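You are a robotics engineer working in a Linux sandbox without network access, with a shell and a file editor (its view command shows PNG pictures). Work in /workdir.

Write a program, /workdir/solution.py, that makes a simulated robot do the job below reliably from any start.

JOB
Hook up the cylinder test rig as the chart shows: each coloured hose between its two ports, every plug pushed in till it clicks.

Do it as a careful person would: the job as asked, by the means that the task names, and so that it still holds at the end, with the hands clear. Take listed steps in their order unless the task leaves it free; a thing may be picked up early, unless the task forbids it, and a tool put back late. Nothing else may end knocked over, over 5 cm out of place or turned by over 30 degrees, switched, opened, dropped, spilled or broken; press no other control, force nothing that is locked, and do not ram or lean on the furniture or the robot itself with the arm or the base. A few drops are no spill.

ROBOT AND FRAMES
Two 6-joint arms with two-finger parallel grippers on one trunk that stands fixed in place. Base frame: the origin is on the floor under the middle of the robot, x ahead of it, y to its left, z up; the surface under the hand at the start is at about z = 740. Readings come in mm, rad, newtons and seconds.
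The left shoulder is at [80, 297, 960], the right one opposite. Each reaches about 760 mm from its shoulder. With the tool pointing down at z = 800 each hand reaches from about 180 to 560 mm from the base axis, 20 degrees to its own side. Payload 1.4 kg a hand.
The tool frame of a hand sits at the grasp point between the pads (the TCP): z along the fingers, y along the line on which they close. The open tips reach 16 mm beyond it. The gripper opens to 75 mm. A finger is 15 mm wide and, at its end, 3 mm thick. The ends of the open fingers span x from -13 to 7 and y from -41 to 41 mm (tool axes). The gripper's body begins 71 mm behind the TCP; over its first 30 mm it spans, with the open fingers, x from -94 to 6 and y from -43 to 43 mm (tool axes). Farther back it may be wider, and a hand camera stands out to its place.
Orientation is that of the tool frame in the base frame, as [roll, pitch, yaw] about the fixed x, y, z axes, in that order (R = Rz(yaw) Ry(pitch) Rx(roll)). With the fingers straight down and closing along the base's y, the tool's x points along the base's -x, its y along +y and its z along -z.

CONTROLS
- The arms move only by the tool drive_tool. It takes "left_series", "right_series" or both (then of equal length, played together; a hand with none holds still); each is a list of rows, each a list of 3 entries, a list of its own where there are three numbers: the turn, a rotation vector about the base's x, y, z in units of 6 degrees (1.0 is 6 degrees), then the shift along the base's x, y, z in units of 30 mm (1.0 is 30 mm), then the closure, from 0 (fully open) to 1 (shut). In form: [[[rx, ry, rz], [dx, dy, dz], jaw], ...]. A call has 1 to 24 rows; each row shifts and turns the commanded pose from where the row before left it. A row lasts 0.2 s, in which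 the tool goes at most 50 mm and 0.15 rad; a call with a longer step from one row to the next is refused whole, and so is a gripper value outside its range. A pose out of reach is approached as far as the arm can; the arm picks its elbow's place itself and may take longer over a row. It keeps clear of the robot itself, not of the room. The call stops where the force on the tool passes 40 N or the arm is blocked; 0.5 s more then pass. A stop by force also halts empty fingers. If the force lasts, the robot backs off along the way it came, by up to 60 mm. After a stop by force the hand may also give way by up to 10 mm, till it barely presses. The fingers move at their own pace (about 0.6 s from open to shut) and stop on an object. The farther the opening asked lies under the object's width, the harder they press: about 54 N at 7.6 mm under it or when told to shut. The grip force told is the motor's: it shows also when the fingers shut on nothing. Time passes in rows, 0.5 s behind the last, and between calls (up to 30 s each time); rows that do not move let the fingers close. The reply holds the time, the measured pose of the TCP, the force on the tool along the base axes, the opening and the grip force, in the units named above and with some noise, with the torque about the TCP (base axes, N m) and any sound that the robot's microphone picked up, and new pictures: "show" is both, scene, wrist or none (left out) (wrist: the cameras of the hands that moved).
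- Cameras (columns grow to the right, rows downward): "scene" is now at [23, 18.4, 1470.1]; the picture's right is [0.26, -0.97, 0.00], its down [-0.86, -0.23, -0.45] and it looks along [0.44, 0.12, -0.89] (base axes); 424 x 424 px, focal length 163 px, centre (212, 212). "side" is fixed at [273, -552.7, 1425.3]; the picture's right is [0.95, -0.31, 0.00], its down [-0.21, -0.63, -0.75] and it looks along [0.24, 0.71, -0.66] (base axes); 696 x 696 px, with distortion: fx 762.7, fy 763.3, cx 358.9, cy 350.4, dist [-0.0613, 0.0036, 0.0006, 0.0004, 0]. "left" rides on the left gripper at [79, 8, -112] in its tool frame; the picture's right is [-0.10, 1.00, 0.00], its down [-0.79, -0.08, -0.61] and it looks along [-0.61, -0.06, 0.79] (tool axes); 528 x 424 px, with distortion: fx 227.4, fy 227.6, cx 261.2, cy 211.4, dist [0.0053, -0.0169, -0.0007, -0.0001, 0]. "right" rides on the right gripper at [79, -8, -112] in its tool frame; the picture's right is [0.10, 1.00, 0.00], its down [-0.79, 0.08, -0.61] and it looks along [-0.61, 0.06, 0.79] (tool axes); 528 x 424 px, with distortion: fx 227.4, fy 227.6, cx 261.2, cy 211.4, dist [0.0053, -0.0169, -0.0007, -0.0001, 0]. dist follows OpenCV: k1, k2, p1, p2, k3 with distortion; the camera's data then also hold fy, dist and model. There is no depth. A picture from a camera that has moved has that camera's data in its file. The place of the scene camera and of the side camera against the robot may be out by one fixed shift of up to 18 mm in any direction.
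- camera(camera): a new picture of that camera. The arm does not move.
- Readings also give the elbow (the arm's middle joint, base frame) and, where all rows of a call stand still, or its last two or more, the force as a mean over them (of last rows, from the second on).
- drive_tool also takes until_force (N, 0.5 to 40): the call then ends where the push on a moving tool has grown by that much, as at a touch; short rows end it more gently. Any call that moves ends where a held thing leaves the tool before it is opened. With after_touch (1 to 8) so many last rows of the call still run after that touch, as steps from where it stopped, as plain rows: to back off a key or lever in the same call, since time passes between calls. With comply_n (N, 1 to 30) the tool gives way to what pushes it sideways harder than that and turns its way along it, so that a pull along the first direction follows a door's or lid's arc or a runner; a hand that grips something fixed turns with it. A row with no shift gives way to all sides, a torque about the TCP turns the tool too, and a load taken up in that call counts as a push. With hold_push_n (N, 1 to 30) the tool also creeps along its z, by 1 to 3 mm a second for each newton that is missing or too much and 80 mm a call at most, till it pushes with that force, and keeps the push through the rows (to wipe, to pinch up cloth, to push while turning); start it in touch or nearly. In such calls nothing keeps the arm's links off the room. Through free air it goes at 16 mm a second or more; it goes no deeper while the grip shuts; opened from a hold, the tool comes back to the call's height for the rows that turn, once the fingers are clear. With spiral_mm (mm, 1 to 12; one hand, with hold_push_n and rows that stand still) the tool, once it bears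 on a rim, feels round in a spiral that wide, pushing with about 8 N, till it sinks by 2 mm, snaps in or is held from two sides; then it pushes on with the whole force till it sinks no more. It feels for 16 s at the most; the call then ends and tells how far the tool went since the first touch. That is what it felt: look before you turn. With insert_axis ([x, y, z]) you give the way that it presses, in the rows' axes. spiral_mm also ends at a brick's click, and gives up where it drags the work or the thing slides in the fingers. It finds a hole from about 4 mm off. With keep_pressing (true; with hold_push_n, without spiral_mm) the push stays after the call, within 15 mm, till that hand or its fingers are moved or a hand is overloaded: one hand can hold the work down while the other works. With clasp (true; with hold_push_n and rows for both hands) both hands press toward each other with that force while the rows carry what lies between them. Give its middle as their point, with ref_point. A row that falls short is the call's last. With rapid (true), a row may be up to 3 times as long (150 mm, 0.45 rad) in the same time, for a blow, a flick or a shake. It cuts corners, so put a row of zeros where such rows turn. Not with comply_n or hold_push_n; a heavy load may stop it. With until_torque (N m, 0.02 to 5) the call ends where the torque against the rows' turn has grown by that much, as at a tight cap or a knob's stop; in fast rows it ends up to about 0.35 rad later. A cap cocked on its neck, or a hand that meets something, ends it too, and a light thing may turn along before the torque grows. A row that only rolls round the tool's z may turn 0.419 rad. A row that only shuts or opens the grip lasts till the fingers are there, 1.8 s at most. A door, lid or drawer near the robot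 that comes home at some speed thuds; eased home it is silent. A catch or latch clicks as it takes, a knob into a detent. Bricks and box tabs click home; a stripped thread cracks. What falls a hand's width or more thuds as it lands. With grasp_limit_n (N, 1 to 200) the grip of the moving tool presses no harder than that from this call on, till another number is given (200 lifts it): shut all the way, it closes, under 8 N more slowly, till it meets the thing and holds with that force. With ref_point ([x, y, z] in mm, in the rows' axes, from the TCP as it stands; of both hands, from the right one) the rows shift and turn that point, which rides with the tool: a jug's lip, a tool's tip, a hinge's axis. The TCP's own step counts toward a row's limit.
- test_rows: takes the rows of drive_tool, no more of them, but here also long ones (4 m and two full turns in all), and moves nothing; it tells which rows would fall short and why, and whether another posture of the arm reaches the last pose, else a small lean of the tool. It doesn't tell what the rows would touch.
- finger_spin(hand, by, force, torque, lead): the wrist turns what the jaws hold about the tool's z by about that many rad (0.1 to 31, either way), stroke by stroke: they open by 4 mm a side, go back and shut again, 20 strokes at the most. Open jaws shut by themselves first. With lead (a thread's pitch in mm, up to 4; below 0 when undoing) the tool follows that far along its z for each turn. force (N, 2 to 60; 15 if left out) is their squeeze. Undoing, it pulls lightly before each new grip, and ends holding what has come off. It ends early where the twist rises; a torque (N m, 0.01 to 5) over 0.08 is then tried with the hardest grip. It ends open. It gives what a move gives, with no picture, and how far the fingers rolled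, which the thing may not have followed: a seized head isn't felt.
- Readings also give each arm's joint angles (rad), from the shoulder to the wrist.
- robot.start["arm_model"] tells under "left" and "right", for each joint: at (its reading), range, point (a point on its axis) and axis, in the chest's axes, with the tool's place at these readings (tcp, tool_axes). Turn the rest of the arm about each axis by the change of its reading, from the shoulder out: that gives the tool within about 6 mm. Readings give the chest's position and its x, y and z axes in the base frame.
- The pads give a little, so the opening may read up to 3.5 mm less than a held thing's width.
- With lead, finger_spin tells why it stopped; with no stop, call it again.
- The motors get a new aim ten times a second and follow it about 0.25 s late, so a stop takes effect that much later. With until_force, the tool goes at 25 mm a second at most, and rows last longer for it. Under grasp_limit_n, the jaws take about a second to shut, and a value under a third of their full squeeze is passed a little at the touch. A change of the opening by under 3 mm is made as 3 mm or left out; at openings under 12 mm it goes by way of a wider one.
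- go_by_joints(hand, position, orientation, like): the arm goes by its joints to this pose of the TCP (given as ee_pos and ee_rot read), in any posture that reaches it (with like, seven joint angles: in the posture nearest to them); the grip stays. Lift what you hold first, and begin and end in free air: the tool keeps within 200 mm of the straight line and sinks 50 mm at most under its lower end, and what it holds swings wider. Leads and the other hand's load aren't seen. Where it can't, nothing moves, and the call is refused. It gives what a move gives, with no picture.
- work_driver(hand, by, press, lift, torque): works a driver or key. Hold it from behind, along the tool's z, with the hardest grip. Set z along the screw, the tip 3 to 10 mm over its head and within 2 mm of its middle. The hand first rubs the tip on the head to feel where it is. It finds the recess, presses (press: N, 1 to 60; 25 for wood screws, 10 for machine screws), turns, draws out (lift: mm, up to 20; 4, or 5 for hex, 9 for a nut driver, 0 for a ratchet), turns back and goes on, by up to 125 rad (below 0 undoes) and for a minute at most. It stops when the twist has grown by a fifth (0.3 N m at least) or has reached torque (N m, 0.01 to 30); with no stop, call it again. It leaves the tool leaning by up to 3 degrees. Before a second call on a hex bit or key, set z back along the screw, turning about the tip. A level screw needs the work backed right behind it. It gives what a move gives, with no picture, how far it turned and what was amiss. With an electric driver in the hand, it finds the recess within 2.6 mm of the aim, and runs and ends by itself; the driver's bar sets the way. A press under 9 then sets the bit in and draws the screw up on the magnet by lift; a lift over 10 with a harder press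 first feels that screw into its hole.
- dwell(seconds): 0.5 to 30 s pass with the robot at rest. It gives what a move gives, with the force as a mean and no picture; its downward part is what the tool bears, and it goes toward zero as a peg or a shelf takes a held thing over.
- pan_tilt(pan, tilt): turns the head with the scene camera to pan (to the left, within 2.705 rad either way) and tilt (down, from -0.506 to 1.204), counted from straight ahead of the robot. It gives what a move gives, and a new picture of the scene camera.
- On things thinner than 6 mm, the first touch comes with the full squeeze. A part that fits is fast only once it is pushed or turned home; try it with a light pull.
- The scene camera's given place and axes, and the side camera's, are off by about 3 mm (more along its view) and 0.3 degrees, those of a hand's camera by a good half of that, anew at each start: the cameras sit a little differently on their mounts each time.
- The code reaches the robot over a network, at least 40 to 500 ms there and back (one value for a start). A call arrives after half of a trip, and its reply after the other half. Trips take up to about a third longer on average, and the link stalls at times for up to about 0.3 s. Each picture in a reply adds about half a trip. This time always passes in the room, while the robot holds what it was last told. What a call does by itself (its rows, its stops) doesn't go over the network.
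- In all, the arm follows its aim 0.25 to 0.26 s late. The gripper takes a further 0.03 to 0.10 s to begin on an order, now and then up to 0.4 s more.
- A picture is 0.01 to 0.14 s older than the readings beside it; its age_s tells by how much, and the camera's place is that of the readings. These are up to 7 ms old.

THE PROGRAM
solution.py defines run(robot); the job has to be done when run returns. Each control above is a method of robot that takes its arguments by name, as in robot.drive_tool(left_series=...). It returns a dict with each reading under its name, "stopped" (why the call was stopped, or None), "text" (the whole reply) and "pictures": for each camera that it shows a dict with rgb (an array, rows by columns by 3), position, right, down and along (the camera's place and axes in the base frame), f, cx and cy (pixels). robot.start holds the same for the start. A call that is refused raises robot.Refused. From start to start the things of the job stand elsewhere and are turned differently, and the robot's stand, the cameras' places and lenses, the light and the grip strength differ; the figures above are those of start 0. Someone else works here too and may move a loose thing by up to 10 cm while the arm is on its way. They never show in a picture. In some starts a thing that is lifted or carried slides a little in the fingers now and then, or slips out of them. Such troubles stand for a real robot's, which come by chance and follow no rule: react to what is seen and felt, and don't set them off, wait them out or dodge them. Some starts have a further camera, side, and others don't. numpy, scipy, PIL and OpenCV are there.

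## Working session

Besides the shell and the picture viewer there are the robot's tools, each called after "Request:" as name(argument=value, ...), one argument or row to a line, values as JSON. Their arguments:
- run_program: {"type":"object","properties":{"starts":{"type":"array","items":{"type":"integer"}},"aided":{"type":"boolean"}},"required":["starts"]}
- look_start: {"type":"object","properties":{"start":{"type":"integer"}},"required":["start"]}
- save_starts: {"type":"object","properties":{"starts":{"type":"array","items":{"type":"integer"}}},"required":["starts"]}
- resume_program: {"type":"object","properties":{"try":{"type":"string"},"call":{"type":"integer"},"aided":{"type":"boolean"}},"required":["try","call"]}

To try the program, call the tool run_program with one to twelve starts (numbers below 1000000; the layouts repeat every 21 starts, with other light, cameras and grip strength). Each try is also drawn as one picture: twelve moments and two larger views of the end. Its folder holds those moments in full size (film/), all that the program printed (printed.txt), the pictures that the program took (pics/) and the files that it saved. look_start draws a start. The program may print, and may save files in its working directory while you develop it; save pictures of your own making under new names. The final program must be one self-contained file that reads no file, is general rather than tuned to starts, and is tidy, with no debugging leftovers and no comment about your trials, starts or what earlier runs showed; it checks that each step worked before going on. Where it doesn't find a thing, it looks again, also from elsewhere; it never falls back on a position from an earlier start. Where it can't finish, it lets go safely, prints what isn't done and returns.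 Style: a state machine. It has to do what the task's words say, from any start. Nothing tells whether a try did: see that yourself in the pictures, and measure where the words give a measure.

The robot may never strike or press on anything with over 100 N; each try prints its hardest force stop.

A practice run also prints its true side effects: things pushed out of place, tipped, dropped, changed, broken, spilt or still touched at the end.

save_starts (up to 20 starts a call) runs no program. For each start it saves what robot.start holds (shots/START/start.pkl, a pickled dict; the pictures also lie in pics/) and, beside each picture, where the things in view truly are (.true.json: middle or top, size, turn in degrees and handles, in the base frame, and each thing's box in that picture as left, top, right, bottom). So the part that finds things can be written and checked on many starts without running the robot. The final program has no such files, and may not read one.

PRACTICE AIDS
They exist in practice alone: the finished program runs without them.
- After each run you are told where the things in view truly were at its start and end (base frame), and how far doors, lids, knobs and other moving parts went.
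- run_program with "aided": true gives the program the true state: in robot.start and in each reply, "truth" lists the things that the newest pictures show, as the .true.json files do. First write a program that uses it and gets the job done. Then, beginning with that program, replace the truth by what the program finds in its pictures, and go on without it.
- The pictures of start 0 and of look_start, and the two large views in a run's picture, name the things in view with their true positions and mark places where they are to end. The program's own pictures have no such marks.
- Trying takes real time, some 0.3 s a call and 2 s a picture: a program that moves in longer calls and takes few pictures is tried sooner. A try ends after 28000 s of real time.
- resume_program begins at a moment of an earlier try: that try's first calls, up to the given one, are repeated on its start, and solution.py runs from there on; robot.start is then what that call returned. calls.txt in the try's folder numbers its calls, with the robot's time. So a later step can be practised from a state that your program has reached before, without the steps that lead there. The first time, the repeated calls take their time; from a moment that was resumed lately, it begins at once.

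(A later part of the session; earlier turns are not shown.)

```bash
cd /workdir/src; cat p6_job.py p7_dev.py
```

```text
# ---------------------------------------------------------------- handling hoses and plugs

# Where to try around a port's middle (Y, Z) when the plug does not go in.
SEARCH = [(0, 0), (0, -2), (0, 2), (2, 0), (-2, 0), (0, 0), (0, -4), (0, 4)]
FEELING = (5, 10, 14)                   # newtons that take a plug up to the latch
PUSHING = np.arange(15.5, 30, 1.5)      # and over it, while it is rocked a little: yaw, pitch, roll
ROCKING = np.array([(1, 0, 0), (0, -1, 0), (-1, 0, 0), (0, 1, 0)]) * 2.5 * DEG
GIVE = 0.3                              # mm for each newton: how far the arm bends beyond what its readings show


def take(grasp, obstacles):
    """Looks once more at what is to be taken, and takes it."""
    arm, colour = grasp.arm, grasp.hose.colour
    say('TAKE', arm.name, colour, 'plug' if grasp.is_plug else 'hose', deg(grasp.pose()), grasp.opening, 'askew %.0f cost %.0f' % (grasp.askew / DEG, grasp.cost), np.array(obstacles.room(grasp.approach(), grasp.opening)))  # dev
    arm.opening = grasp.opening
    arm.travel(grasp.pose(HOVER))
    view = arm.look()
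    found = find_plug(view, colour, grasp.spot, 21) if grasp.is_plug else find_hose(view, colour, grasp.spot)
    if found is None or norm(found[:2] - grasp.spot[:2]) > 19:
        raise Failed(f'the {colour} hose is not where it was')
    say('   found', deg(found - grasp.spot), 'drift', view.drift)  # dev

    # This view is too flat to tell well how far ahead the thing lies.
    shift, ahead = (found[:3] - view.drift - grasp.spot[:3]) * [1, 1, 0], heading(found[3])
    grasp.spot = np.r_[grasp.spot[:3] + shift - 0.65 * (shift @ ahead) * ahead, found[3], 0]
    if obstacles.room(grasp.approach(), grasp.opening)[0] <= 0 or not arm.reaches(grasp.approach(), grasp.opening, -2).all():
        raise Failed(f'no room to take the {colour} hose')
    arm.move(grasp.pose(20))
    arm.settle(1.5)
    unloaded = np.clip(arm.force[2], -1, 2)
    arm.move(grasp.pose(6), step=15)
    arm.settle(1.5)
    arm.touch_table(unloaded, 4 if grasp.is_plug else 4.5 + 20 * abs(np.sin(grasp.roll)))
    if grasp.is_plug and arm.pose()[2] > grasp.pose()[2] + 5:
        raise Failed(f'something lies in the way of taking the {colour} plug')
    arm.set_opening(0)
    say('   grip', arm.width, 'dz %.1f' % (arm.pose()[2] - grasp.pose()[2]), 'F', arm.force)  # dev
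    if not holds(grasp):
        raise Failed(f'missed the {colour} hose')


def holds(grasp):
    return 10.5 < grasp.arm.width < 16.5 if grasp.is_plug else 1.5 < grasp.arm.width < 8.5


def let_go(arm):
    arm.set_opening(NARROW)
    arm.move(*arm.overhead(arm.goal), step=25)


class HeldPlug:
    """A plug in the fingers."""

    def __init__(self, grasp):
        self.grasp, self.arm, self.colour = grasp, grasp.arm, grasp.hose.colour
        self.snapped, self.relief = False, np.zeros(3)
        self.rims = []    # the depths at which the tip stood on the port's rim
        taken = np.r_[self.arm.pose()[:2], grasp.pose()[2:]]    # the table sets the height better than the readings
        self.middle = tool_axes(taken).T @ (np.r_[grasp.spot[:2], SLEEVE_RADIUS] - taken[:3]) * [1, 0, 1]
        self.axis, _, self.up = tool_axes(pose(0, 0, 0, 0, grasp.pitch / DEG))
        self.tip = self.middle + TIP * self.axis
        say('   in hand', tool_axes(pose(0, 0, 0, 0, grasp.pitch / DEG)) @ self.middle)  # dev

    def tip_place(self):
        tcp, axes, _ = self.arm.tool()
        return tcp + axes @ self.tip

    def hand_for(self, tip, angles):
        return np.r_[tip - tool_axes(np.r_[tip, angles]) @ self.tip, angles]

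    def sight(self):
        """Finds the tip by a picture that shows the sleeve and the rig together; gives the line of sight to it."""
        view = self.arm.look()
        axis, up = view.tool @ self.axis, view.tool @ self.up
        certainty = np.diag(np.array([6.0, 6.0, 6.0, 0.02, 0.02]) ** -2)
        certainty[:3, :3] += np.outer(up - 0.7 * axis, up - 0.7 * axis) / 0.1 ** 2    # the picture tells no distance
        guess = np.r_[view.tcp + view.tool @ self.middle, yaw_of(axis), np.arcsin(axis[2])]
        plug, quality = fit_plug(view, self.colour, guess, certainty, (8, 5, 3, 2, 2))
        say('   held', deg(plug), 'moved', deg(plug - guess), 'quality %.2f' % quality, 'drift', view.drift)  # dev
        self.arm.reply['view']['held'] = (self.colour, plug)  # dev
        if quality < 0.25:
            raise Failed(f'the {self.colour} plug is not seen in the fingers')
        tcp, axes, _ = self.arm.tool()
        self.middle = view.tool.T @ (plug[:3] - view.tcp)
        tip = plug[:3] + TIP * plug_axes(plug)[:, 0]
        self.tip = axes.T @ (tip - tcp)
        return (tip - view.place) / (tip - view.place)[0]

    def depth(self):
        return self.tip_place()[0] - PORT_X + GIVE * self.arm.force[0]

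    def press(self, aim, force, angles, rows=2):
        """Pushes along the port's axis, and gives way to what the port presses sideways."""
        arm = self.arm
        self.relief = (self.relief + 0.5 * arm.force * [0, 1, 1]) * (force > FEELING[0])
        hand, tip = self.hand_for(np.r_[PORT_X + self.depth() + np.sign(force), aim[1:]], angles), self.tip_place()
        try:
            arm.press(hand, tip, self.relief + [force, 0, 0], rows)
        finally:
            self.snapped |= 'snap' in arm.reply['text']
            say('   press', force, 'depth %.1f' % self.depth(), 'tip', self.tip_place() - aim, deg(arm.pose())[3:], 'F', arm.force, 'rel', self.relief[1:], *[l for l in arm.reply['text'].split('\n') if 'heard' in l])  # dev
        if force > FEELING[-1] and self.tip_place()[0] < tip[0] - 4 and -arm.force[0] < force / 2:
            say('  SHORT gave way')  # dev
            arm.start_over()
            raise Failed(f'the {arm.name} arm gave way')

    def enter(self, aim, angles):
        """Leads the tip into the hole along the line of sight, so that a misjudged distance does no harm."""
        arm = self.arm
        arm.move(self.hand_for(aim - [11, 0, -2], angles), step=10)
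        sight = self.sight()
        for depth in (-7, -4.5, -2, 0, 2, 4):
            arm.steer(aim + depth * sight, self.tip)
            if depth > -4 and self.tip_place()[0] < aim[0] + depth - 1.3:
                break
        arm.start_over()
        say('   aim', 'tip', self.tip_place() - aim, sight)  # dev

    def push_home(self, aim, angles, forces):
        """Pushes harder and harder till it snaps; tells whether the tip went into the hole at all."""
        entered = True
        with suppress(Failed):
            for force in FEELING:
                self.press(aim, force, self.arm.goal[3:] if force == FEELING[0] else angles)
            for step, force in enumerate(forces):
                astray = norm((self.tip_place() - aim)[1:]) > 11
                if astray or step >= 2 and self.depth() < min(self.rims, default=-2) + 3.5:
                    entered = False
                    self.rims.append(self.depth())
                if self.snapped or not entered:
                    break
                self.press(aim, force, angles + ROCKING[step % 4] * [-self.arm.side, 1, 1])
        with suppress(Failed):
            self.press(aim, 0, angles, 5)
        return entered or self.snapped

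    def gap(self, port):
        """How far the sleeve stands off the nut of its port, by a picture; endless if it is not seen there."""
        view, seat = self.arm.look(), PORTS[port] - [SLEEVE_HALF, 0, 0]
        certainty = np.diag(np.array([6.0, 0.8, 0.4, 0.02, 0.02]) ** -2)
        fits = [fit_plug(view, self.colour, np.r_[seat - [off, 0, 0], 0, 0], certainty) for off in (0, 5, 10)]
        plug, quality = max(fits, key=lambda fit: fit[1])
        say('   gap', port, '%.1f' % (seat - plug[:3])[0], plug[1:3] - seat[1:], 'q %.2f' % quality, 'all', np.array([[seat[0] - p[0], 10 * q] for p, q in fits]).ravel(), 'drift', view.drift, 'depth %.1f' % self.depth(), self.snapped)  # dev
        self.arm.reply['view']['held'] = (self.colour, plug)  # dev
        return seat[0] - plug[0] if quality > 0.22 else np.inf

    def take_again(self, port, gap, angles):
        """Grips afresh a plug that sticks in its port, which lines it up; gives the place of its tip."""
        arm, tip = self.arm, PORTS[port] + [TIP - SLEEVE_HALF - gap, 0, 0]
        arm.set_opening(NARROW)
        self.middle = (16 * np.sin(self.grasp.pitch) + 5.5) * self.axis - 5 * self.up
        self.tip = self.middle + TIP * self.axis
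        arm.move(self.hand_for(tip, angles), step=6)
        arm.steer(tip, self.tip)
        arm.set_opening(0)
        arm.start_over()
        say('   regrip', arm.width, self.tip_place() - tip, 'F', arm.force)  # dev
        return self.tip_place()

    def latch(self, port, angles):
        """Tells whether a plug that went into its port is home; one that sticks before the latch is pushed again."""
        for pushes_left in (2, 1, 0):
            gap = 0 if self.snapped else self.gap(port)    # a snap may go unheard
            if gap < 3:
                return True
            if gap > 10 or not pushes_left:
                return False
            with suppress(Failed):
                self.push_home(self.take_again(port, gap, angles), angles, PUSHING + 3)

    def plug_into(self, port, angles):
        entries = 0
        for y, z in SEARCH:
            say('   try', port, y, z)  # dev
            aim = PORTS[port] + [0, y, z]
            self.enter(aim, angles)
            if self.push_home(aim, angles, PUSHING) or not holds(self.grasp):
                if self.latch(port, angles):
                    return
                entries += 1
            if entries == 3 or not holds(self.grasp):
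                break
        raise Failed(f'the {self.colour} plug does not go into port {port}')


# ---------------------------------------------------------------- the job

PATIENCE = 12    # failures after which a hose is given up


class Job:
    """The state machine: each state does its step and gives the next state."""

    def __init__(self, robot):
        self.arms = {arm.side: arm for arm in (Arm(robot, 'left'), Arm(robot, 'right'))}
        self.hoses, self.hose, self.grasp = chart(), None, None
        self.mishaps = 0    # since the last step that worked
        self.dragged = []   # the hoses, since the last plug went in

    def calibrate(self):
        for side, arm in self.arms.items():
            self.arms[-side].park()
            for y, x, pitch in ((60, -150, 42), (0, -110, 45), (130, -130, 38), (-40, -90, 40)):
                arm.travel(pose(x, side * y, TRAVEL_Z, 0, pitch))
                try:
                    arm.look()
                    break
                except Failed:
                    continue
            else:
                raise Failed('the rig is not found')
            arm.goal = arm.pose()
            for x, y, z, yaw, pitch, roll in ((-120, -30, 110, 25, 25, 0), (-110, 150, 80, 50, 30, 0),
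                                              (-90, 60, 80, 0, 33, -15), (-130, 120, 80, -85, 25, 0)):
                there = pose(x, side * y, z, side * yaw, pitch, side * roll)
                if arm.reaches(there):
                    arm.move(there)
                    arm.look()
        return self.survey

    def survey(self):
        """Looks at the table from above with both hands; after a failure, from somewhat other places."""
        views = []
        for side, arm in sorted(self.arms.items(), key=lambda item: item[0] * item[1].goal[1]):
            x, y = np.random.uniform([-15, -20], [20, 50]) if self.mishaps else (0, 0)
            places = np.array([pose(x - 205, side * (y + out), z, 0, pitch)
                               for pitch in (5, 12) for z in (190, 170) for out in (150, 190)])
            arm.opening = NARROW
            arm.travel(places[arm.reaches(places).argmax()])
            views.append(arm.look())
        for hose in self.hoses:
            if hose.seated < 2:
                hose.locate(views)
                say('  ', hose.colour, hose.seated, *([] if hose.line is None else (3 * len(hose.line), deg(hose.plugs[0])[[0, 1, 3]], deg(hose.plugs[1])[[0, 1, 3]])))  # dev
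        LOG[-1]['survey'] = [(h.colour, h.seated, h.line, h.plugs) for h in self.hoses]  # dev
        return self.choose

    def choose(self):
        """Picks the hose to work on, and the next thing to do for it."""
        left = [hose for hose in self.hoses if hose.seated < 2 and hose.failures < PATIENCE]
        if not left:
            return self.finish
        hose = self.hose = left[0]
        if not hose.found():
            raise Failed(f'the {hose.colour} hose is not found')
        say('CHOOSE', hose.colour, hose.seated, 'slant %.0f dist %.0f' % (hose.slant_of(flat(hose.plugs[1][:3] - hose.seat())) / DEG, norm((hose.plugs[1][:3] - hose.seat())[:2])))  # dev
        left = [other for other in left if other.found()]
        plug = None
        if self.mishaps % 3 < 2:    # else it has failed twice where it lies
            plug = self.best(plug_grasps(self.arms[hose.side], hose, hose.plugs[hose.seated]))
        loops = under_loops([other for other in self.hoses if other.seated == 2])
        trapped = hose.seated and apart(flat(hose.line[-45:]), loops) < 10
        if plug and (hose.seated and not trapped or len(self.dragged) >= 6):
            self.grasp = plug
        elif len(self.dragged) >= 10:
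            self.grasp, self.dragged = None, self.dragged[4:]
        else:
            self.grasp = self.plan_drag(left, plug is not None and not trapped) or plug
        if not self.grasp:
            raise Failed(f'no way to take the {hose.colour} hose')
        say('   plan', 'plug' if self.grasp is plug else 'move', self.grasp.hose.colour, deg(self.grasp.spot)[[0, 1, 3]], [deg(s)[[0, 1, 3]] for s, _ in self.grasp.route[-1:]], 'cost %.0f' % self.grasp.cost)  # dev
        return self.plug if self.grasp is plug else self.drag

    def best(self, grasps, limit=45):
        """The best of these grasps of one hose; the more has failed, the more the choice is varied."""
        if not grasps:
            return None
        for grasp in grasps:
            grasp.cost += np.random.uniform(-4, 4) * self.mishaps
        return Obstacles(self.hoses, grasps[0].hose, self.mishaps).best(grasps, limit + 6 * self.mishaps)

    def plan_drag(self, left, at_hand):
        """The drag of a hose that helps most; one that helps little only if the next plug can't be taken."""
        outlook, best, limit = Outlook(self.arms, self.hoses, left, at_hand), None, -14 if at_hand else 40
        drags = [drag for hose in left for drag in (outlook.swings(hose) if hose.seated else outlook.drags(hose))]
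        say('   outlook', at_hand, ['%s %.1f' % (h.colour[0], outlook.trouble(h, outlook.tracks, None)[0]) for h in left])  # dev
        for cost, hose, route, is_plug in sorted(drags, key=lambda drag: drag[0]):
            cost += 5 * self.dragged.count(hose)
            if cost < limit:
                grasp = self.best(hose_grasps(self.arms.values(), hose, cost, route, is_plug), limit)
                if grasp and grasp.cost < limit:
                    best, limit = grasp, grasp.cost
        return best

    def take(self):
        self.arms[-self.grasp.arm.side].park()
        take(self.grasp, Obstacles(self.hoses, self.grasp.hose, self.mishaps))

    def drag(self):
        """Drags a hose along the planned route."""
        grasp, arm = self.grasp, self.grasp.arm
        self.take()
        self.dragged.append(grasp.hose)
        above = max(arm.pose()[2] - grasp.pose()[2], 0)
        way = [raised(hand_pose, above) for hand_pose in grasp.carry()]
        arm.move(raised(arm.goal, 12), *way[:DRAG_STEPS], step=20)
        if not holds(grasp):
            raise Failed(f'the {grasp.hose.colour} hose slipped')
        arm.move(*way[DRAG_STEPS:], step=12)
        let_go(arm)
        self.mishaps = 0
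        return self.survey

    def plug(self):
        """Takes the hose's next plug, brings it before its port over the other hoses, and pushes it home."""
        hose, grasp = self.hose, self.grasp
        arm, port = grasp.arm, hose.ports[hose.seated]
        self.take()
        held, angles = HeldPlug(grasp), port_pose(arm, grasp.pitch, port)[3:]
        rise = np.clip(norm(grasp.spot[:3] - PORTS[port]) / 2 - 40, 0, 36)
        before = held.hand_for(PORTS[port] - [13, 0, -3], angles)
        lifted, over = raised(arm.goal, 33 + rise), before + [-rise / 2, 0, rise + 4, 0, 0, 0]
        over[3] += 0.25 * (lifted[3] - over[3]) * (1 - hose.seated)    # turned late, it pushes the free end out less
        way = [raised(arm.goal, 3), lifted, (lifted + over) / 2 + [0, -25 * hose.side * hose.seated, 0, 0, 0, 0], over, before]
        arm.move(*way, step=12)
        if not holds(grasp):
            raise Failed(f'the {hose.colour} plug slipped')
        try:
            held.plug_into(port, angles)
        except Failed:
            if not hose.seated:    # the free end has slid outward, and must not be pushed off the table
                spot = np.r_[PORTS[port] + [-48, 72 * hose.side, 0], hose.side * hose.slant, 0]
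                way = [raised(grasp.pose_at(spot, 0, 0), height) for height in (7, 45)] + [before]
            arm.move(*way[::-1], step=15)
            raise
        hose.seated += 1
        if hose.seated == 2:
            hose.line = hose.loop()
        let_go(arm)
        self.mishaps, self.dragged = 0, []
        return self.survey

    def recover(self):
        """Lets go of whatever is held, and starts afresh with a look."""
        self.mishaps += 1
        if self.hose:
            self.hose.failures += 1
        for arm in self.arms.values():
            if arm.opening == 0:
                let_go(arm)
        return self.survey if self.hose and self.mishaps <= 4 * PATIENCE else self.finish

    def finish(self):
        for arm in self.arms.values():
            with suppress(Failed):
                arm.park()
        for hose in self.hoses:
            for port in hose.ports[hose.seated:]:
                print(f'Not done: the {hose.colour} hose is not plugged into port {port}.')
        return None


def run(robot):
    return dev_run(robot)  # dev
    job = Job(robot)
    state = job.calibrate
    while state:
        try:
            state = state()
        except Failed as failure:
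            print(failure)
            state = job.recover



RESUME = None  # dev
SCRIPT = None  # dev
UNTIL = lambda job, n: n > 1100  # dev
class Counted:  # dev
    def __init__(self, robot): self.r, self.start, self.Refused, self.n = robot, robot.start, robot.Refused, 0  # dev
    def __getattr__(self, k):  # dev
        def f(**a):  # dev
            self.n += 1  # dev
            r = getattr(self.r, k)(**a); r['n'] = self.n; return r  # dev
        return f  # dev
    def __reduce__(self): return (int, (0,))  # dev
def dumps(o):  # dev
    import io; f = io.BytesIO(); p = pickle.Pickler(f)  # dev
    p.persistent_id = lambda x: x.__name__ if isinstance(x, type) and x.__module__ == Job.__module__ else None  # dev
    p.dump(o); return f.getvalue()  # dev
def loads(b):  # dev
    import io  # dev
    class U(pickle.Unpickler):  # dev
        def persistent_load(self, n): return globals()[n]  # dev
    return U(io.BytesIO(b)).load()  # dev
Arm.__getstate__ = lambda self: {k: v for k, v in self.__dict__.items() if k != 'reply'}  # dev
def peek(arm):  # dev
    r = arm.robot.camera(camera='side' if 'side' in arm.robot.start['pictures'] else 'scene')  # dev
    return r.get('truth')  # dev
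def dev_run(robot):  # dev
    import time, traceback  # dev
    robot = Counted(robot)  # dev
    if RESUME:  # dev
        st = pickle.load(open('/workdir/runs/%s/states.pkl' % RESUME[0], 'rb')); robot.start = st['start']; robot.n = RESUME[1]  # dev
        name, job = loads(st[RESUME[1]]); state = getattr(job, name)  # dev
        for a in job.arms.values(): a.robot = robot  # dev
    else:  # dev
        job = Job(robot); state = job.calibrate  # dev
    states = {'start': robot.start}  # dev
    try:  # dev
        if SCRIPT: state = SCRIPT(job)  # dev
        while state:  # dev
            say('STATE', state.__name__, 'call', robot.n, 'cpu %.0f' % time.process_time(), 't %.0f' % (LOG[-1]['time_s'] if LOG else 0), time.strftime('%H:%M:%S'))  # dev
            states[robot.n] = dumps((state.__name__, job))  # dev
            if UNTIL(job, robot.n): break  # dev
            try: state = state()  # dev
            except Failed as failure: say('FAILED', failure); state = job.recover  # dev
        peek(job.arms[1])  # dev
    finally:  # dev
        for r in LOG: r.pop('pictures', None)  # dev
        pickle.dump([robot.start] + LOG, open('log.pkl', 'wb')); pickle.dump(states, open('states.pkl', 'wb'))  # dev
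```

```bash
cd /workdir/src; cat p4_arm.py; cat build.py
```

```text
# ---------------------------------------------------------------- the arms

# Outlines in the tool frame: one finger (y counted outward from its pad) and the gripper's body.
FINGER = np.array([(7, 0, 13), (7, 3, 13), (-5, 0, 16), (-5, 3, 16), (-15, 0, 9), (-28, 0, -14), (-50, 0, -45),
                   (6, 0, -66), (6, 24.5, -62), (6, 23, -51), (6, 15, -36), (6, 23, -71), (6, 5, -86)], float)
BODY = np.array([(6, side * y, z) for side in (-1, 1)
                 for y, z in ((43, -63), (43, -80), (37, -92), (20, -103), (20, -112))], float)
FULL_OPENING, NARROW = 75.0, 24.0
TABLE_Z = 740.0
PLATFORM = np.array([[-400, -600, 785], [175, 600, 862]])    # the robot's own, with the room that it keeps
TRAVEL_Z = 165.0


def hand_points(opening):
    """Points all over the fingers, the gripper's body and the camera, in the tool frame."""
    z = np.array([13, 10, 7, 3, -2, -8, -15, -23, -32, -42, -52, -62])
    front = np.interp(-z, [-16, -9, 14, 45, 62], [-5, -15, -30, -55, -90])
    outside = opening / 2 + np.interp(-z, [-13, 36, 62], [3, 15.5, 24.5])
    fingers = [np.c_[7 + (front - 7) * share, side * outside, z] for side in (-1, 1) for share in (0, 0.33, 0.66, 1)]
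    tips = [(x, side * (opening / 2 + y), depth) for side in (-1, 1) for y in (0, 3) for x, depth in ((-5, 16), (6, 13))]
    body = [(x, y, z) for x in (-72, -46, -20, 6) for y in (-36, 0, 36) for z in (-70, -86)]
    camera = [(79 + x, y, -112 + z) for x in (-12, 12) for y in (-20, 20) for z in (-12, 12)]
    return np.vstack(fingers + [tips, body, camera])


class Arm:
    """One arm, moved in the bench frame.

    Its readings are off by some degrees, so every picture that shows the rig also refines a calibration:
    six joint offsets, the rig's place and yaw in the base frame, and the camera's shift and turn on the hand.
    """
    SPREAD = np.r_[np.array([0.5, 0.8, 0.8, 3, 3, 4]) * DEG, 200, 200, 1, 3 * DEG, 2.5, 2, 2.5, [0.15 * DEG] * 3]
    SCATTER = np.diag(np.r_[[0.8] * 3, [0.2 * DEG] * 3] ** 2)
    STIFFNESS = np.array([280, 420, 420, 18, 14, 14]) * 1000.0    # of the joints, N mm per rad

    def __init__(self, robot, name):
        self.robot, self.name, self.side = robot, name, 1 if name == 'left' else -1
        self.chain = Chain(robot.start['arm_model'][name], np.array(robot.start['chest position']))
        self.guess = np.r_[np.zeros(6), 490, 0, TABLE_Z, np.zeros(7)]
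        self.fit, self.covariance, self.sightings = self.guess.copy(), np.diag(self.SPREAD ** 2), []
        self.read(robot.start)
        self.start_over()
        self.opening = NARROW
        picture = robot.start['pictures'][name]
        camera = Rotation.from_matrix(np.array([picture[k] for k in ('right', 'down', 'along')]).T).as_matrix()
        _, tcp, tool = self.reading
        self.lens, self.mount_axes = Lens(picture), tool.T @ camera
        self.mount = tool.T @ (np.array(picture['position']) - tcp)

    # -- where the hand is

    def read(self, reply):
        name = self.name
        self.reading = (np.array(reply[name + '_joint angles'])[Chain.JOINTS], np.array(reply[name + '_ee_pos']),
                        Rotation.from_euler('xyz', reply[name + '_ee_rot']).as_matrix())
        self.force = np.array(reply.get(name + '_mean force', reply[name + '_wrist_force']))
        self.width, self.reply = reply[name + '_width'], reply

    def start_over(self):
        """Takes the measured pose as the commanded one, as the robot does after a stop."""
        self.aim, self.goal = self.chain.inverse(*self.reading[1:])[0], self.pose()

    def tool(self, reading=None):
        """The TCP, the tool's axes and the Jacobian in the bench frame."""
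        q, read_tcp, read_axes = reading or self.reading
        plain_tcp, plain_axes, _, _ = self.chain.forward(q)
        tcp, axes, jacobian, _ = self.chain.forward(q + self.fit[:6])
        back = turn(-self.fit[9] * UP)
        return (back @ (read_tcp + tcp - plain_tcp - self.fit[6:9]), back @ axes @ plain_axes.T @ read_axes,
                np.vstack([back @ jacobian[:3], back @ jacobian[3:]]))

    def pose(self):
        return pose_of(*self.tool()[:2])

    def camera(self, reading=None):
        """The camera's place and axes in the bench frame, and how they change with the calibration."""
        tcp, axes, jacobian = self.tool(reading)
        lever = axes @ (self.mount + self.fit[10:13])
        slope = np.zeros((6, 16))
        slope[:3, :6], slope[3:, :6] = jacobian[:3] - skew(lever) @ jacobian[3:], jacobian[3:]
        slope[:3, 6:9], slope[:3, 9], slope[5, 9] = -turn(-self.fit[9] * UP), np.cross(tcp + lever, UP), -1
        slope[:3, 10:13] = slope[3:, 13:16] = axes
        return tcp + lever, axes @ turn(self.fit[13:16]) @ self.mount_axes, slope

    def calibrate(self):
        for _ in range(3):
            normal = np.diag(self.SPREAD ** -2)
            pull = normal @ (self.fit - self.guess)
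            for reading, seen_place, seen_axes, weight in self.sightings:
                place, axes, slope = self.camera(reading)
                miss = np.r_[place - seen_place, turn_of(axes @ seen_axes.T)]
                if len(self.sightings) > 3:
                    weight = weight / (1 + miss @ weight @ miss / 25)
                normal, pull = normal + slope.T @ weight @ slope, pull + slope.T @ weight @ miss
            self.covariance = np.linalg.inv(normal)
            self.fit = self.fit - self.covariance @ pull

    def free_of_hand(self, shape):
        hidden = np.zeros(shape, np.uint8)
        finger = FINGER + [0, self.width / 2, 0]
        for part in (BODY, finger, finger * [1, -1, 1]):
            pixels = self.lens.pixels((part - self.mount - self.fit[10:13]) @ self.mount_axes)
            cv2.fillConvexPoly(hidden, cv2.convexHull(np.round(pixels).astype(np.int32)), 1)
        hidden = cv2.dilate(hidden, np.ones((7, 7), np.uint8))
        hidden[:2] = hidden[-2:] = hidden[:, :2] = hidden[:, -2:] = 1
        return (1 - hidden).astype(np.float32)

    def look(self):
        """Takes a picture and, where it shows the rig, corrects the camera's place by it."""
        self.send(self.rest(2), show='wrist')
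        rgb = self.reply['pictures'][self.name]['rgb']
        self.reply['shot'] = 1  # dev
        place, axes, slope = self.camera()
        view = View(rgb, self.lens, place, axes, self.free_of_hand(rgb.shape[:2]))
        if not self.sightings and not locate_rig(view):
            raise Failed('the rig is not in sight')
        certainty = np.linalg.inv(slope @ self.covariance @ slope.T + 4 * self.SCATTER)
        stages = ((5, 8), (3, 4), (2, 2), (2, 2)) if self.sightings else ((2, 2),)
        told, view.edges, view.ports = track_rig(view, certainty, stages)
        say('  view #%d' % sum('view' in r for r in LOG), self.name, 'ports', view.ports, 'edges %d' % view.edges, 'innov', view.place - place, turn_of(view.axes @ axes.T) / DEG)  # dev
        if view.ports >= 2 or view.edges > 60:
            weight = np.linalg.inv(np.linalg.inv(told / 4 + 1e-6 * np.eye(6)) + self.SCATTER)
            self.sightings.append((self.reading, view.place, view.axes, weight))
            self.calibrate()
        else:
            view.place, view.axes = place, axes
        view.tool = view.axes @ self.mount_axes.T @ turn(-self.fit[13:16])
        view.tcp = view.place - view.tool @ (self.mount + self.fit[10:13])
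        view.drift = view.tcp - self.tool()[0]
        self.reply['view'] = dict(h=self.name, place=view.place, axes=view.axes, tcp=view.tcp, tool=view.tool, fit=self.fit.copy(), told=told, ports=view.ports, edges=view.edges)  # dev
        return view

    # -- moving

    def joints(self, poses):
        """The joint readings at which the hand is at these poses, and by how much it would miss them."""
        swing = turn(self.fit[9] * UP)
        q, miss = self.chain.inverse(poses[..., :3] @ swing.T + self.fit[6:9], swing @ tool_axes(poses))
        return q - self.fit[:6], miss

    def reaches(self, poses, opening=NARROW, spare=4):
        """Whether the hand can take these poses without meeting a joint's end or the robot's platform."""
        q, miss = self.joints(poses)
        tcp, axes, _, points = self.chain.forward(q)
        hand = tcp[..., None, :] + hand_points(opening) @ axes.swapaxes(-1, -2)
        return ((miss < 1) & ((q > self.chain.limits[:, 0] + 0.05) & (q < self.chain.limits[:, 1] - 0.05)).all(-1)
                & (norm(points[..., 3, :] - points[..., 1, :]) < 0.985 * self.chain.length)
                & ~((hand > PLATFORM[0]) & (hand < PLATFORM[1] + spare)).all(-1).any(-1))

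    def rest(self, count):
        return [[[0, 0, 0], [0, 0, 0], 1 - self.opening / FULL_OPENING]] * count

    def rows(self, postures):
        """Rows that lead the command through these postures."""
        postures, rows = np.vstack([self.aim, postures]), []
        tcps, axes = self.chain.forward(postures)[:2]
        for shift, swing in zip(np.diff(tcps, axis=0), turn_of(axes[1:] @ axes[:-1].swapaxes(1, 2))):
            count = int(max(norm(shift) / 49, norm(swing) / 0.147)) + 1
            rows += [[list(swing / count / (6 * DEG)), list(shift / count / 30), 1 - self.opening / FULL_OPENING]] * count
        self.aim = postures[-1]
        return rows

    def send(self, rows, show='none'):
        for first in range(0, len(rows), 24):
            try:
                self.read(self.robot.drive_tool(**{self.name + '_series': rows[first:first + 24]}, show=show))
            except self.robot.Refused as refusal:
                self.start_over()
                raise Failed(f'a move of the {self.name} arm was refused: {refusal}') from refusal
            LOG.append(self.reply); self.reply['cmd'] = (self.name, self.aim)  # dev
            if self.reply['stopped'] or 'out of reach' in self.reply['text']:
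                say('  SHORT', self.reply['stopped'], [l for l in self.reply['text'].split('\n') if 'reach' in l])  # dev
                self.start_over()
                raise Failed(f'the {self.name} arm was held up')

    def move(self, *poses, step=35):
        """Moves in straight lines through the poses, by at most step mm in a row."""
        path = []
        for target in poses:
            change = target - self.goal
            count = int(max(norm(change[:3]) / step, norm(change[3:]) * 300 / step)) + 1
            path += [self.goal + change * (k + 1) / count for k in range(count)]
            self.goal = np.array(target)
        self.send(self.rows(self.joints(np.array(path))[0]) + self.rest(1))
        say(self.name, 'move', deg(self.goal), 'err', deg(self.pose() - self.goal), 'F', self.force, 'w', self.width)  # dev

    def steer(self, target, point=(0, 0, 0)):
        """Trims a point of the tool onto a place by the three big joints alone, since those of the wrist stick."""
        tcp, axes, jacobian = self.tool()
        aim, lever = self.aim, axes @ point
        step = np.linalg.solve((jacobian[:3] - skew(lever) @ jacobian[3:])[:, :3], target - tcp - lever)
        self.send(self.rows(aim + np.r_[step, 0, 0, 0]) + self.rest(1))
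        self.aim = aim
        say('   steer', self.tool()[0] + self.tool()[1] @ point - target, 'was', tcp + lever - target, 'F', self.force)  # dev

    def settle(self, within):
        if norm(self.pose()[:3] - self.goal[:3]) > within:
            self.steer(self.goal[:3])

    def overhead(self, hand_pose):
        """Poses that lead from this one up to where the hand may travel freely."""
        clear = raised(hand_pose, np.clip(110 - hand_pose[2], 0, 60))
        top = np.r_[min(clear[0], -100), clear[1], max(clear[2], TRAVEL_Z), clear[3], np.clip(clear[4], 0.45, 0.55), 0]
        return [clear, top] if hand_pose[2] < TRAVEL_Z - 8 else []

    def travel(self, target):
        """Goes to a pose over the tops of all things."""
        self.start_over()
        self.move(*self.overhead(self.goal), *self.overhead(target)[::-1], target, step=45)

    def park(self):
        """Takes the hand out of the other one's way."""
        parked = pose(300 - self.fit[6], 520 * self.side - self.fit[7], 200, 10 * self.side, 25)
        if norm(self.goal[:3] - parked[:3]) > 40:
            self.travel(parked)

    def set_opening(self, opening):
        self.opening = opening
        self.send(self.rest(3))

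    def press(self, hand_pose, point, force, rows=2):
        """Holds a pose while the hand presses with this force at a point; the soft joints are led by their give."""
        tcp, _, jacobian = self.tool()
        give = jacobian.T @ np.r_[force, np.cross(point - tcp, force)] / self.STIFFNESS
        self.goal = hand_pose
        self.send(self.rows(np.linspace(self.aim, self.joints(hand_pose)[0] + give, rows + 1)[1:]) + self.rest(2))

    def touch_table(self, unloaded, firmness):
        """Goes down in small steps till the table pushes back."""
        for _ in range(11):
            if self.force[2] - unloaded > firmness:
                break
            self.move(raised(self.goal, -1.6))
        if self.force[2] - unloaded > firmness + 9:
            self.move(raised(self.goal, 1.2))
#!/usr/bin/env python3
"""build.py [extra files]: dev build into ../solution.py and lib.py; build.py final: stripped build"""
import sys,glob,re,os
os.chdir(os.path.dirname(os.path.abspath(__file__)))
src=''.join(open(f).read() for f in sorted(glob.glob('p[0-9]_*.py')))
open('lib.py','w').write(src)
if sys.argv[1:]==['final']:
    src=''.join(l for l in src.splitlines(True) if not l.rstrip().endswith('# dev'))
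    src=re.sub(r'\n{4,}','\n\n\n',src).rstrip()+'\n'
else: src+=''.join(open(f).read() for f in sys.argv[1:])
open('../solution.py','w').write(src)
```

```bash
cd /workdir/src; cat p3_hoses.py; sed -n 1,110p p1_geometry.py
```

```text
# ---------------------------------------------------------------- hoses and plugs in the pictures

HOSE_RADIUS, SLEEVE_RADIUS, SLEEVE_HALF, TIP = 3.0, 7.5, 11.0, 25.0    # TIP: from the middle of the sleeve
SEATED_X = PORT_X - SLEEVE_HALF
TAPE_Y = (320.0, -308.0)    # the yellow lines that bound the work place
CELL = 2.0
TABLE = np.stack(np.meshgrid(np.arange(-370, 5, CELL), np.arange(-430, 430, CELL), [3.5], indexing='ij'), -1)[:, :, 0]


def colour_maps(rgb):
    """For each hose colour, how much each pixel looks like it; the wood of the table sets the white balance."""
    level = np.log(cv2.GaussianBlur(rgb, (0, 0), 0.6) + 4)
    rg, gb = level[..., 0] - level[..., 1], level[..., 1] - level[..., 2]
    wood = (rg > 0.03) & (rg < 0.4) & (gb > 0.2) & (gb < 0.6) & (rgb[..., 0] > 80)
    if wood.sum() > 5000:
        rg = rg + np.float32(np.clip(0.23 - np.median(rg[wood]), -0.1, 0.2))
        gb = gb + np.float32(np.clip(0.40 - np.median(gb[wood]), -0.15, 0.15))
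    lit = ramp(rgb.max(2), 12, 24)
    return {'red': lit * ramp(rg, 0.5, 0.8) * ramp(gb, 0.9, 0.7),
            'yellow': lit * ramp(rg, -0.1, 0.0) * ramp(gb, 0.58, 0.85) * ramp(rg - 0.12 * gb, 0.27, 0.19),
            'green': lit * ramp(rg, 0.05, -0.3) * ramp(gb, 0.22, 0.35),
            'blue': lit * ramp(gb, 0.1, -0.2) * ramp(gb - 0.7 * rg, -0.07, -0.15)}


def top_view(views, colour, surface):
    """A colour map of a surface as from above, each place taken mostly from the view that shows it best."""
    weights = [view.shows(surface) * (300 / norm(surface - view.place)) ** 12 for view in views]
    seen = sum(weight * sample(view.colours[colour], view.pixels(surface)) for weight, view in zip(weights, views))
    is_tape = (np.abs(surface[..., 1:2] - TAPE_Y).min(-1) < 13) & (colour == 'yellow')
    return np.float32(seen / (sum(weights) + 1e-9) * ~is_tape)


def trace(colour_map, surface):
    """The longest line of colour in a top view, bridging short gaps, or None."""
    colour = cv2.GaussianBlur(colour_map, (0, 0), 1.0)
    cost = (1 + 0.3 * ramp(colour, 1.0, 0.4) + 6 * ramp(colour, 0.3, 0.1)).ravel()
    cells, places = np.arange(colour.size).reshape(colour.shape), TABLE.reshape(-1, 3)
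    inner = cells[2:-2, 2:-2].ravel()
    steps = [a * cells.shape[1] + b for a, b in ((0, 1), (1, 0), (1, 1), (1, -1), (1, 2), (2, 1), (1, -2), (2, -1))]
    starts, ends = np.tile(inner, len(steps)), np.concatenate([inner + step for step in steps])
    graph = coo_matrix((norm(places[starts] - places[ends]) * (cost[starts] + cost[ends]) / 2, (starts, ends)),
                       (colour.size, colour.size)).tocsr()
    end = ((colour > 0.3) * cv2.GaussianBlur(np.minimum(colour, 0.5), (0, 0), 20)).argmax()
    for _ in range(2):
        way, previous = dijkstra(graph, directed=False, indices=end, return_predecessors=True)
        end = (5 * norm(places - places[end]) - way).argmax()
    path = [end]
    while previous[path[-1]] >= 0:
        path.append(previous[path[-1]])
    return resample(surface.reshape(-1, 3)[path], 3.0) if len(path) > 25 else None


def spot_on(line, index, reach=4):
    """The point of a line with its direction there: x, y, z, yaw, tilt."""
    near = line[max(index - reach, 0):index + reach + 1]
    return np.r_[near.mean(0), yaw_of(near[-1] - near[0]), 0]


def plug_at_end(line):
    """The middle of the sleeve at the last end of a line, and the way its plug points."""
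    yaw = yaw_of(line[-11:].mean(0) - line[-20:-12].mean(0))
    return np.r_[line[-11:].mean(0)[:2] - 2 * heading(yaw)[:2], SLEEVE_RADIUS, yaw, 0]


def find_hose(view, colour, spot):
    """The place of the hose beside this spot, or None."""
    shifts, turns = (a.ravel() for a in np.meshgrid(np.arange(-20, 20.1, 0.5), np.arange(-32, 33, 4) * DEG))
    middles, yaws = spot[:3] + shifts[:, None] * heading(spot[3] + np.pi / 2), spot[3] + turns
    points = (middles[:, None, None] + np.arange(-15, 16, 3)[:, None, None] * heading(yaws)[:, None, None]
              + np.arange(-4, 4.1)[:, None] * heading(yaws + np.pi / 2)[:, None, None])
    scores = sample(view.colours[colour], view.pixels(points)).mean(1) @ [0.4, 0.7, 0.9, 1, 1, 1, 0.9, 0.7, 0.4] / 7
    best = (scores - (shifts / 60) ** 2).argmax()
    return np.r_[middles[best], yaws[best], 0] if scores[best] > 0.35 else None


def plug_axes(plug):
    return Rotation.from_euler('ZY', [plug[3], -plug[4]]).as_matrix()


def plug_scores(view, colour, middles, yaws):
    """How well level plugs at these places, pointing these ways, explain the picture."""
    ahead, sight = heading(yaws), middles - view.place
    aside, facing = np.cross(ahead, sight), np.abs((ahead * sight).sum(1))
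    cap, aside = SLEEVE_RADIUS * facing / norm(aside), aside / norm(aside)[:, None]

    def share(along, across, past_cap, prior=0.0):
        along = np.array(along) + past_cap * np.sign(along) * cap[:, None]
        pixels = view.pixels(middles[:, None] + along[..., None] * ahead[:, None]
                             + np.array(across)[:, None] * aside[:, None])
        free = sample(view.free, pixels)
        return ((sample(view.colours[colour], pixels) * free).sum(1) + prior) / (free.sum(1) + 0.5 + prior)

    return (0.8 * share([-8, -8, -8, 0, 0, 0, 8, 8, 8], [-5, 0, 5] * 3, 0) + 0.2 * share([-8, 8], [0, 0], 0.7)
            - 0.7 * share([-9, 0, 9] * 2, [-10.5] * 3 + [10.5] * 3, 0)
            - 0.5 * share([15, 15, 15, 21, 27], [-5, 0, 5, 0, 0], 1, 0.3)
            - 0.5 * share([-15, -15, -22, -22], [-7, 7, -7.5, 7.5], 0.7)
            + 0.4 * share([-26, -31, -36, -42], [0] * 4, 0, 0.3))


def find_plug(view, colour, plug, within):
    """The plug that lies on the table near this one, or None."""
    for reach, swing, count in ((within, 40 * DEG, int(within / 1.5) + 1), (3, 10 * DEG, 5)):
        shifts = np.linspace(-reach, reach, count)
        tried = plug[:4] + np.stack(np.meshgrid(shifts, shifts, 0, np.linspace(-swing, swing, 9)), -1).reshape(-1, 4)
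        scores = plug_scores(view, colour, tried[:, :3], tried[:, 3])
        plug = np.r_[tried[scores.argmax()], 0]
    plug, quality = fit_plug(view, colour, plug, np.diag(np.array([8, 8, 1.0, 0.2, 0.03]) ** -2))
    say('   plug', colour, deg(plug), 'score %.2f quality %.2f' % (scores.max(), quality))  # dev
    return plug if scores.max() > 0.6 and quality > 0.3 else None


def sleeve_outline(view, plug, count=64):
    """Points on the outline of a sleeve in the plug's own frame, their pixels and the outward normals there."""
    rims = np.vstack([np.c_[np.full(36, end), SLEEVE_RADIUS * circle(36)] for end in (-SLEEVE_HALF, SLEEVE_HALF)])
    pixels = view.pixels(plug[:3] + rims @ plug_axes(plug).T)
    hull = cv2.convexHull(pixels.astype(np.float32), returnPoints=False).ravel()
    ring = np.c_[rims, pixels][np.r_[hull, hull[0]]]
    run = np.r_[0, np.cumsum(norm(np.diff(ring[:, 3:], axis=0)))]
    before, at, after = (np.stack([np.interp(((np.arange(count) + 0.5) * run[-1] / count + shift) % run[-1], run, column)
                                   for column in ring.T], 1) for shift in (-0.5, 0, 0.5))
    normals = (after - before)[:, [4, 3]] * [1, -1]
    normals *= np.sign(((at[:, 3:] - at[:, 3:].mean(0)) * normals).sum()) / norm(normals)[:, None]
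    return at[:, :3], at[:, 3:], normals


def find_sleeve_edges(view, colour, plug, reach):
    """Outline points of a sleeve, the pixels at which its colour ends, and the normals there."""
    points, pixels, normals = sleeve_outline(view, plug)
    steps = np.arange(-reach - 2, reach + 2.01, 0.5)
    across = pixels[:, None] + steps[:, None] * normals[:, None]
    profile, coloured = sample(view.soft, across), sample(view.colours[colour], across)
    contrast, fall, steps = norm(profile[:, 6:-2] - profile[:, 2:-6]), coloured[:, :-8] - coloured[:, 8:], steps[4:-4]
    best, rows = (contrast * np.clip(fall, 0, 0.6) * np.exp(-0.5 * (steps / reach) ** 2)).argmax(1), np.arange(len(points))
    for _ in range(2):
        best = np.clip(best, 1, len(steps) - 2)
        best = best + np.argmax([contrast[rows, best + k] for k in (-1, 0, 1)], 0) - 1
    best = np.clip(best, 1, len(steps) - 2)
    found = pixels + (steps[best] + 0.5 * peak_offset(contrast, best))[:, None] * normals
    good = (fall[rows, best] > 0.35) & (contrast[rows, best] > 0.1)
    return points[good], found[good], normals[good]


def fit_plug(view, colour, guess, certainty, reaches=(4, 3, 2, 2)):
    """Moves a plug till its sleeve fits the picture; also gives the share of its outline that does."""
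    plug = guess.copy()
    for reach in reaches:
        points, pixels, normals = find_sleeve_edges(view, colour, plug, reach)

        def misses(tried):
            return ((view.pixels(tried[:3] + points @ plug_axes(tried).T) - pixels) * normals).sum(1)

        for _ in range(3):
            miss = misses(plug)
            slope = np.stack([(misses(plug + step) - miss) / 0.01 for step in 0.01 * np.eye(5)], 1)
            weights = 1 / (1 + (miss / (0.4 * reach)) ** 2) ** 2
            plug = plug - np.linalg.solve(slope.T @ (slope * weights[:, None]) + certainty,
                                          slope.T @ (weights * miss) + certainty @ (plug - guess))
    return plug, weights.sum() / 64


@dataclass(eq=False)
class Hose:
    """One hose of the chart, and what is known of it."""
    colour: str
    ports: tuple                # in the order in which they are plugged
    side: int                   # of the arm that plugs it: 1 left, -1 right
    length: float               # between the middles of its sleeves
    slant: float                # from straight out of its first port: friction still holds its free end there
    sliding_slant: float        # the same while that end slides, as it does when the first plug is put in
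    line: np.ndarray = None     # from its first plug to its second
    hidden: np.ndarray = None   # the points of its line on which something lies
    plugs: list = None
    seated: int = 0
    failures: int = 0

    def seat(self, which=0):
        """The middle of the sleeve of a plug that is home."""
        return np.array([SEATED_X, PORT_Y[self.ports[which]], PORT_Z])

    def locate(self, views):
        """Finds the hose and its plugs in pictures from above; from a port, it slopes down to the table."""
        slope = (1 + np.cos(np.pi * ramp(norm((TABLE - self.seat())[..., :2]), 0, 260))) / 2
        surface = TABLE + self.seated * slope[..., None] * (PORT_Z - TABLE[0, 0, 2]) * UP
        colour_map = top_view(views, self.colour, surface)
        line = self.line = trace(colour_map, surface)
        if line is None:
            return
        if np.diff(norm(line[[0, -1]] - self.seat()) if self.seated else -self.side * line[[0, -1], 1]) < 0:
            line = line[::-1]
        self.hidden = line[sample(colour_map, (line - TABLE[0, 0])[:, [1, 0]] / CELL) < 0.3]
        if self.seated:
            line = resample(np.vstack([self.seat(), line[norm(line - self.seat()).argmin() + 8:]]), 3.0)

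        def fitted_at_end(toward):
            rough = plug_at_end(toward)
            return find_plug(max(views, key=lambda v: v.shows(rough[:3]) / norm(rough[:3] - v.place)), self.colour, rough, 12)

        plugs = [np.r_[self.seat(), 0, 0] if self.seated else fitted_at_end(line[::-1]), fitted_at_end(line)]
        missing = self.length + 17 * (2 - self.seated) - 3.0 * len(line)
        if missing > 15 * (2 - self.seated):    # the robot's platform or a loop hides one end
            end = 1 if self.seated else min((0, 1), key=lambda k: (plugs[k] is not None, line[-k, 0]))
            toward = line[::2 * end - 1]
            beyond = toward[-1] + missing * heading(spot_on(toward, len(toward) - 9, 8)[3])
            line, plugs[end] = resample(np.vstack([toward, beyond]), 3.0)[::2 * end - 1], None
        self.line = line
        self.plugs = [plug_at_end(line[::2 * end - 1]) if plug is None else plug for end, plug in enumerate(plugs)]

    def found(self):
        return self.line is not None and 3.0 * len(self.line) < self.length + 90

    def covers(self, other):
        return other is not self and len(other.hidden) > 0 and gaps(other.hidden, self.line).min() < 4

    def track(self):
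        """Its places on the table: the first plug's tip and sleeve, the hose, the second plug's sleeve and tip."""
        first, second = (flat(plug) + np.exp(1j * plug[3]) * np.array([TIP, 0]) for plug in self.plugs)
        return np.r_[first, flat(self.line[np.linspace(12, len(self.line) - 13, 26).astype(int)]), second[::-1]]

    def slant_of(self, way):
        return np.angle(-way) * self.side

    def slants(self):
        """The slants at which its free end may be laid."""
        return self.slant + np.arange(0, -22, -3) * DEG

    def landing(self, slant):
        """Where its second plug lies, and the way it points, when the first is home and it is bent to this slant."""
        way = -np.exp(1j * self.side * slant)
        return flat(self.seat()) + (self.length * (1 - slant ** 2 / 10) - 5) * way, -np.exp(1.55j * self.side * slant)

    def arch(self, slant):
        """Its line from its first port to its second plug at this slant: a beam that is bent at its end."""
        run = np.arange(0, self.length, 3.0)
        bend = 1.6 * slant * (1 - ramp(run, self.length, 20) ** 2)
        line = self.seat() - 3.0 * np.cumsum(heading(self.side * bend), 0)
        line[:, 2] = HOSE_RADIUS + (PORT_Z - HOSE_RADIUS) * (1 + np.cos(np.pi * ramp(run, 0, 220))) / 2
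        return line

    def loop(self):
        """Its line when both plugs are home."""
        pace = 2 * np.sqrt(self.length ** 2 - norm(self.seat(0) - self.seat(1)) ** 2) - 30
        return curve(self.seat(0), [-pace, 0, -40], self.seat(1), [pace, 0, 40])

    def balls(self):
        """Points along the hose with its radius there, which is more where it is not known well."""
        if self.seated == 2:
            return np.c_[self.line, 8 + 12 * ramp(self.line[:, 0], -50, -140)]
        inner = self.line[9 * (1 - self.seated):-9]
        balls = [np.c_[inner, HOSE_RADIUS + 7 * ramp(inner[:, 2], 4, 15)]]
        for plug in self.plugs:
            along = np.arange(-18, 23, 2.5)
            radii = np.where(np.abs(along) < 7, SLEEVE_RADIUS, np.where(np.abs(along) < 10, 6, HOSE_RADIUS))
            balls.append(np.c_[plug[:3] + along[:, None] * heading(plug[3]), radii])
        return np.vstack(balls)


def chart():
    """The hoses as the chart shows them, in the order in which they are plugged."""
    return [Hose('green', ('1', 'B'), -1, 308, 47 * DEG, 34 * DEG),
            Hose('yellow', ('OUT', 'P'), 1, 308, 47 * DEG, 34 * DEG),
            Hose('blue', ('2', 'A'), -1, 438, 70 * DEG, 66 * DEG),
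            Hose('red', ('AIR', 'IN'), 1, 308, 47 * DEG, 34 * DEG)]
"""Hooks up the cylinder test rig: four hoses, eight plugs, each pushed in till it snaps.

All planning is done in the bench frame, in mm: X points into the rig from the faces of its
blocks, Y to the left from port A, Z up from the table. A hand's pose is (x, y, z, yaw, pitch,
roll): its heading, how far the fingers point ahead, and how far it leans to its right.
"""
import pickle  # dev
from contextlib import suppress
from dataclasses import dataclass
from itertools import combinations, product

import cv2
import numpy as np
from scipy.interpolate import CubicHermiteSpline
from scipy.sparse import coo_matrix
from scipy.sparse.csgraph import dijkstra
from scipy.spatial import cKDTree
from scipy.spatial.transform import Rotation

DEG = np.pi / 180
UP = np.array([0.0, 0.0, 1.0])
LOG = []  # dev


def say(*a):  # dev
    with open('out.txt', 'a') as f, np.printoptions(precision=1, suppress=True, linewidth=200):  # dev
        print(*a, file=f)  # dev
def deg(p): return np.r_[p[:3], np.array(p[3:]) / DEG]  # dev


class Failed(Exception):
    """A step did not work out."""


# ---------------------------------------------------------------- geometry

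def turn(vector):
    """The matrix of a rotation vector."""
    return Rotation.from_rotvec(vector).as_matrix()


def turn_of(matrix):
    """The rotation vector of a matrix."""
    return Rotation.from_matrix(matrix).as_rotvec()


def skew(v):
    return np.array([[0, -v[2], v[1]], [v[2], 0, -v[0]], [-v[1], v[0], 0]])


def norm(v):
    return np.linalg.norm(v, axis=-1)


def wrap(angle):
    return (angle + np.pi) % (2 * np.pi) - np.pi


def heading(yaw):
    return np.stack([np.cos(yaw), np.sin(yaw), 0 * yaw], -1)


def yaw_of(v):
    return np.arctan2(v[..., 1], v[..., 0])


def ramp(x, low, high):
    return np.clip((x - low) / (high - low), 0, 1)


def pose(x, y, z, yaw=0, pitch=30, roll=0):
    """A hand's pose from angles in degrees."""
    return np.array([x, y, z, yaw * DEG, pitch * DEG, roll * DEG])


def raised(hand_pose, by):
    """The pose moved up along the lean of the hand."""
    yaw, roll = hand_pose[3], hand_pose[5]
    return hand_pose + by * np.array([np.sin(roll) * np.sin(yaw), -np.sin(roll) * np.cos(yaw), np.cos(roll), 0, 0, 0])


def tool_axes(poses):
    """The tool frames of hand poses."""
    angles = np.asarray(poses)[..., [3, 5, 4]] * [1, 1, -1]
    return Rotation.from_euler('ZXY', angles).as_matrix() * [-1, 1, -1]


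def pose_of(position, axes):
    yaw, roll, dip = Rotation.from_matrix(axes * [-1, 1, -1]).as_euler('ZXY')
    return np.r_[position, yaw, -dip, roll]


def resample(line, step):
    """Points at equal distances along a polyline."""
    run = np.r_[0, np.cumsum(norm(np.diff(line, axis=0)))]
    at = np.linspace(0, run[-1], max(2, int(run[-1] / step) + 1))
    return np.stack([np.interp(at, run, column) for column in line.T], 1)


def curve(start, start_pace, end, end_pace):
    """Points 3 mm apart on a smooth curve between two places."""
    return resample(CubicHermiteSpline([0, 1], [start, end], [start_pace, end_pace])(np.linspace(0, 1, 80)), 3.0)


def gaps(points, others):
    """How far each point is from the nearest of the others, seen from above."""
    return cKDTree(others[:, :2]).query(points[..., :2])[0]


def flat(points):
```

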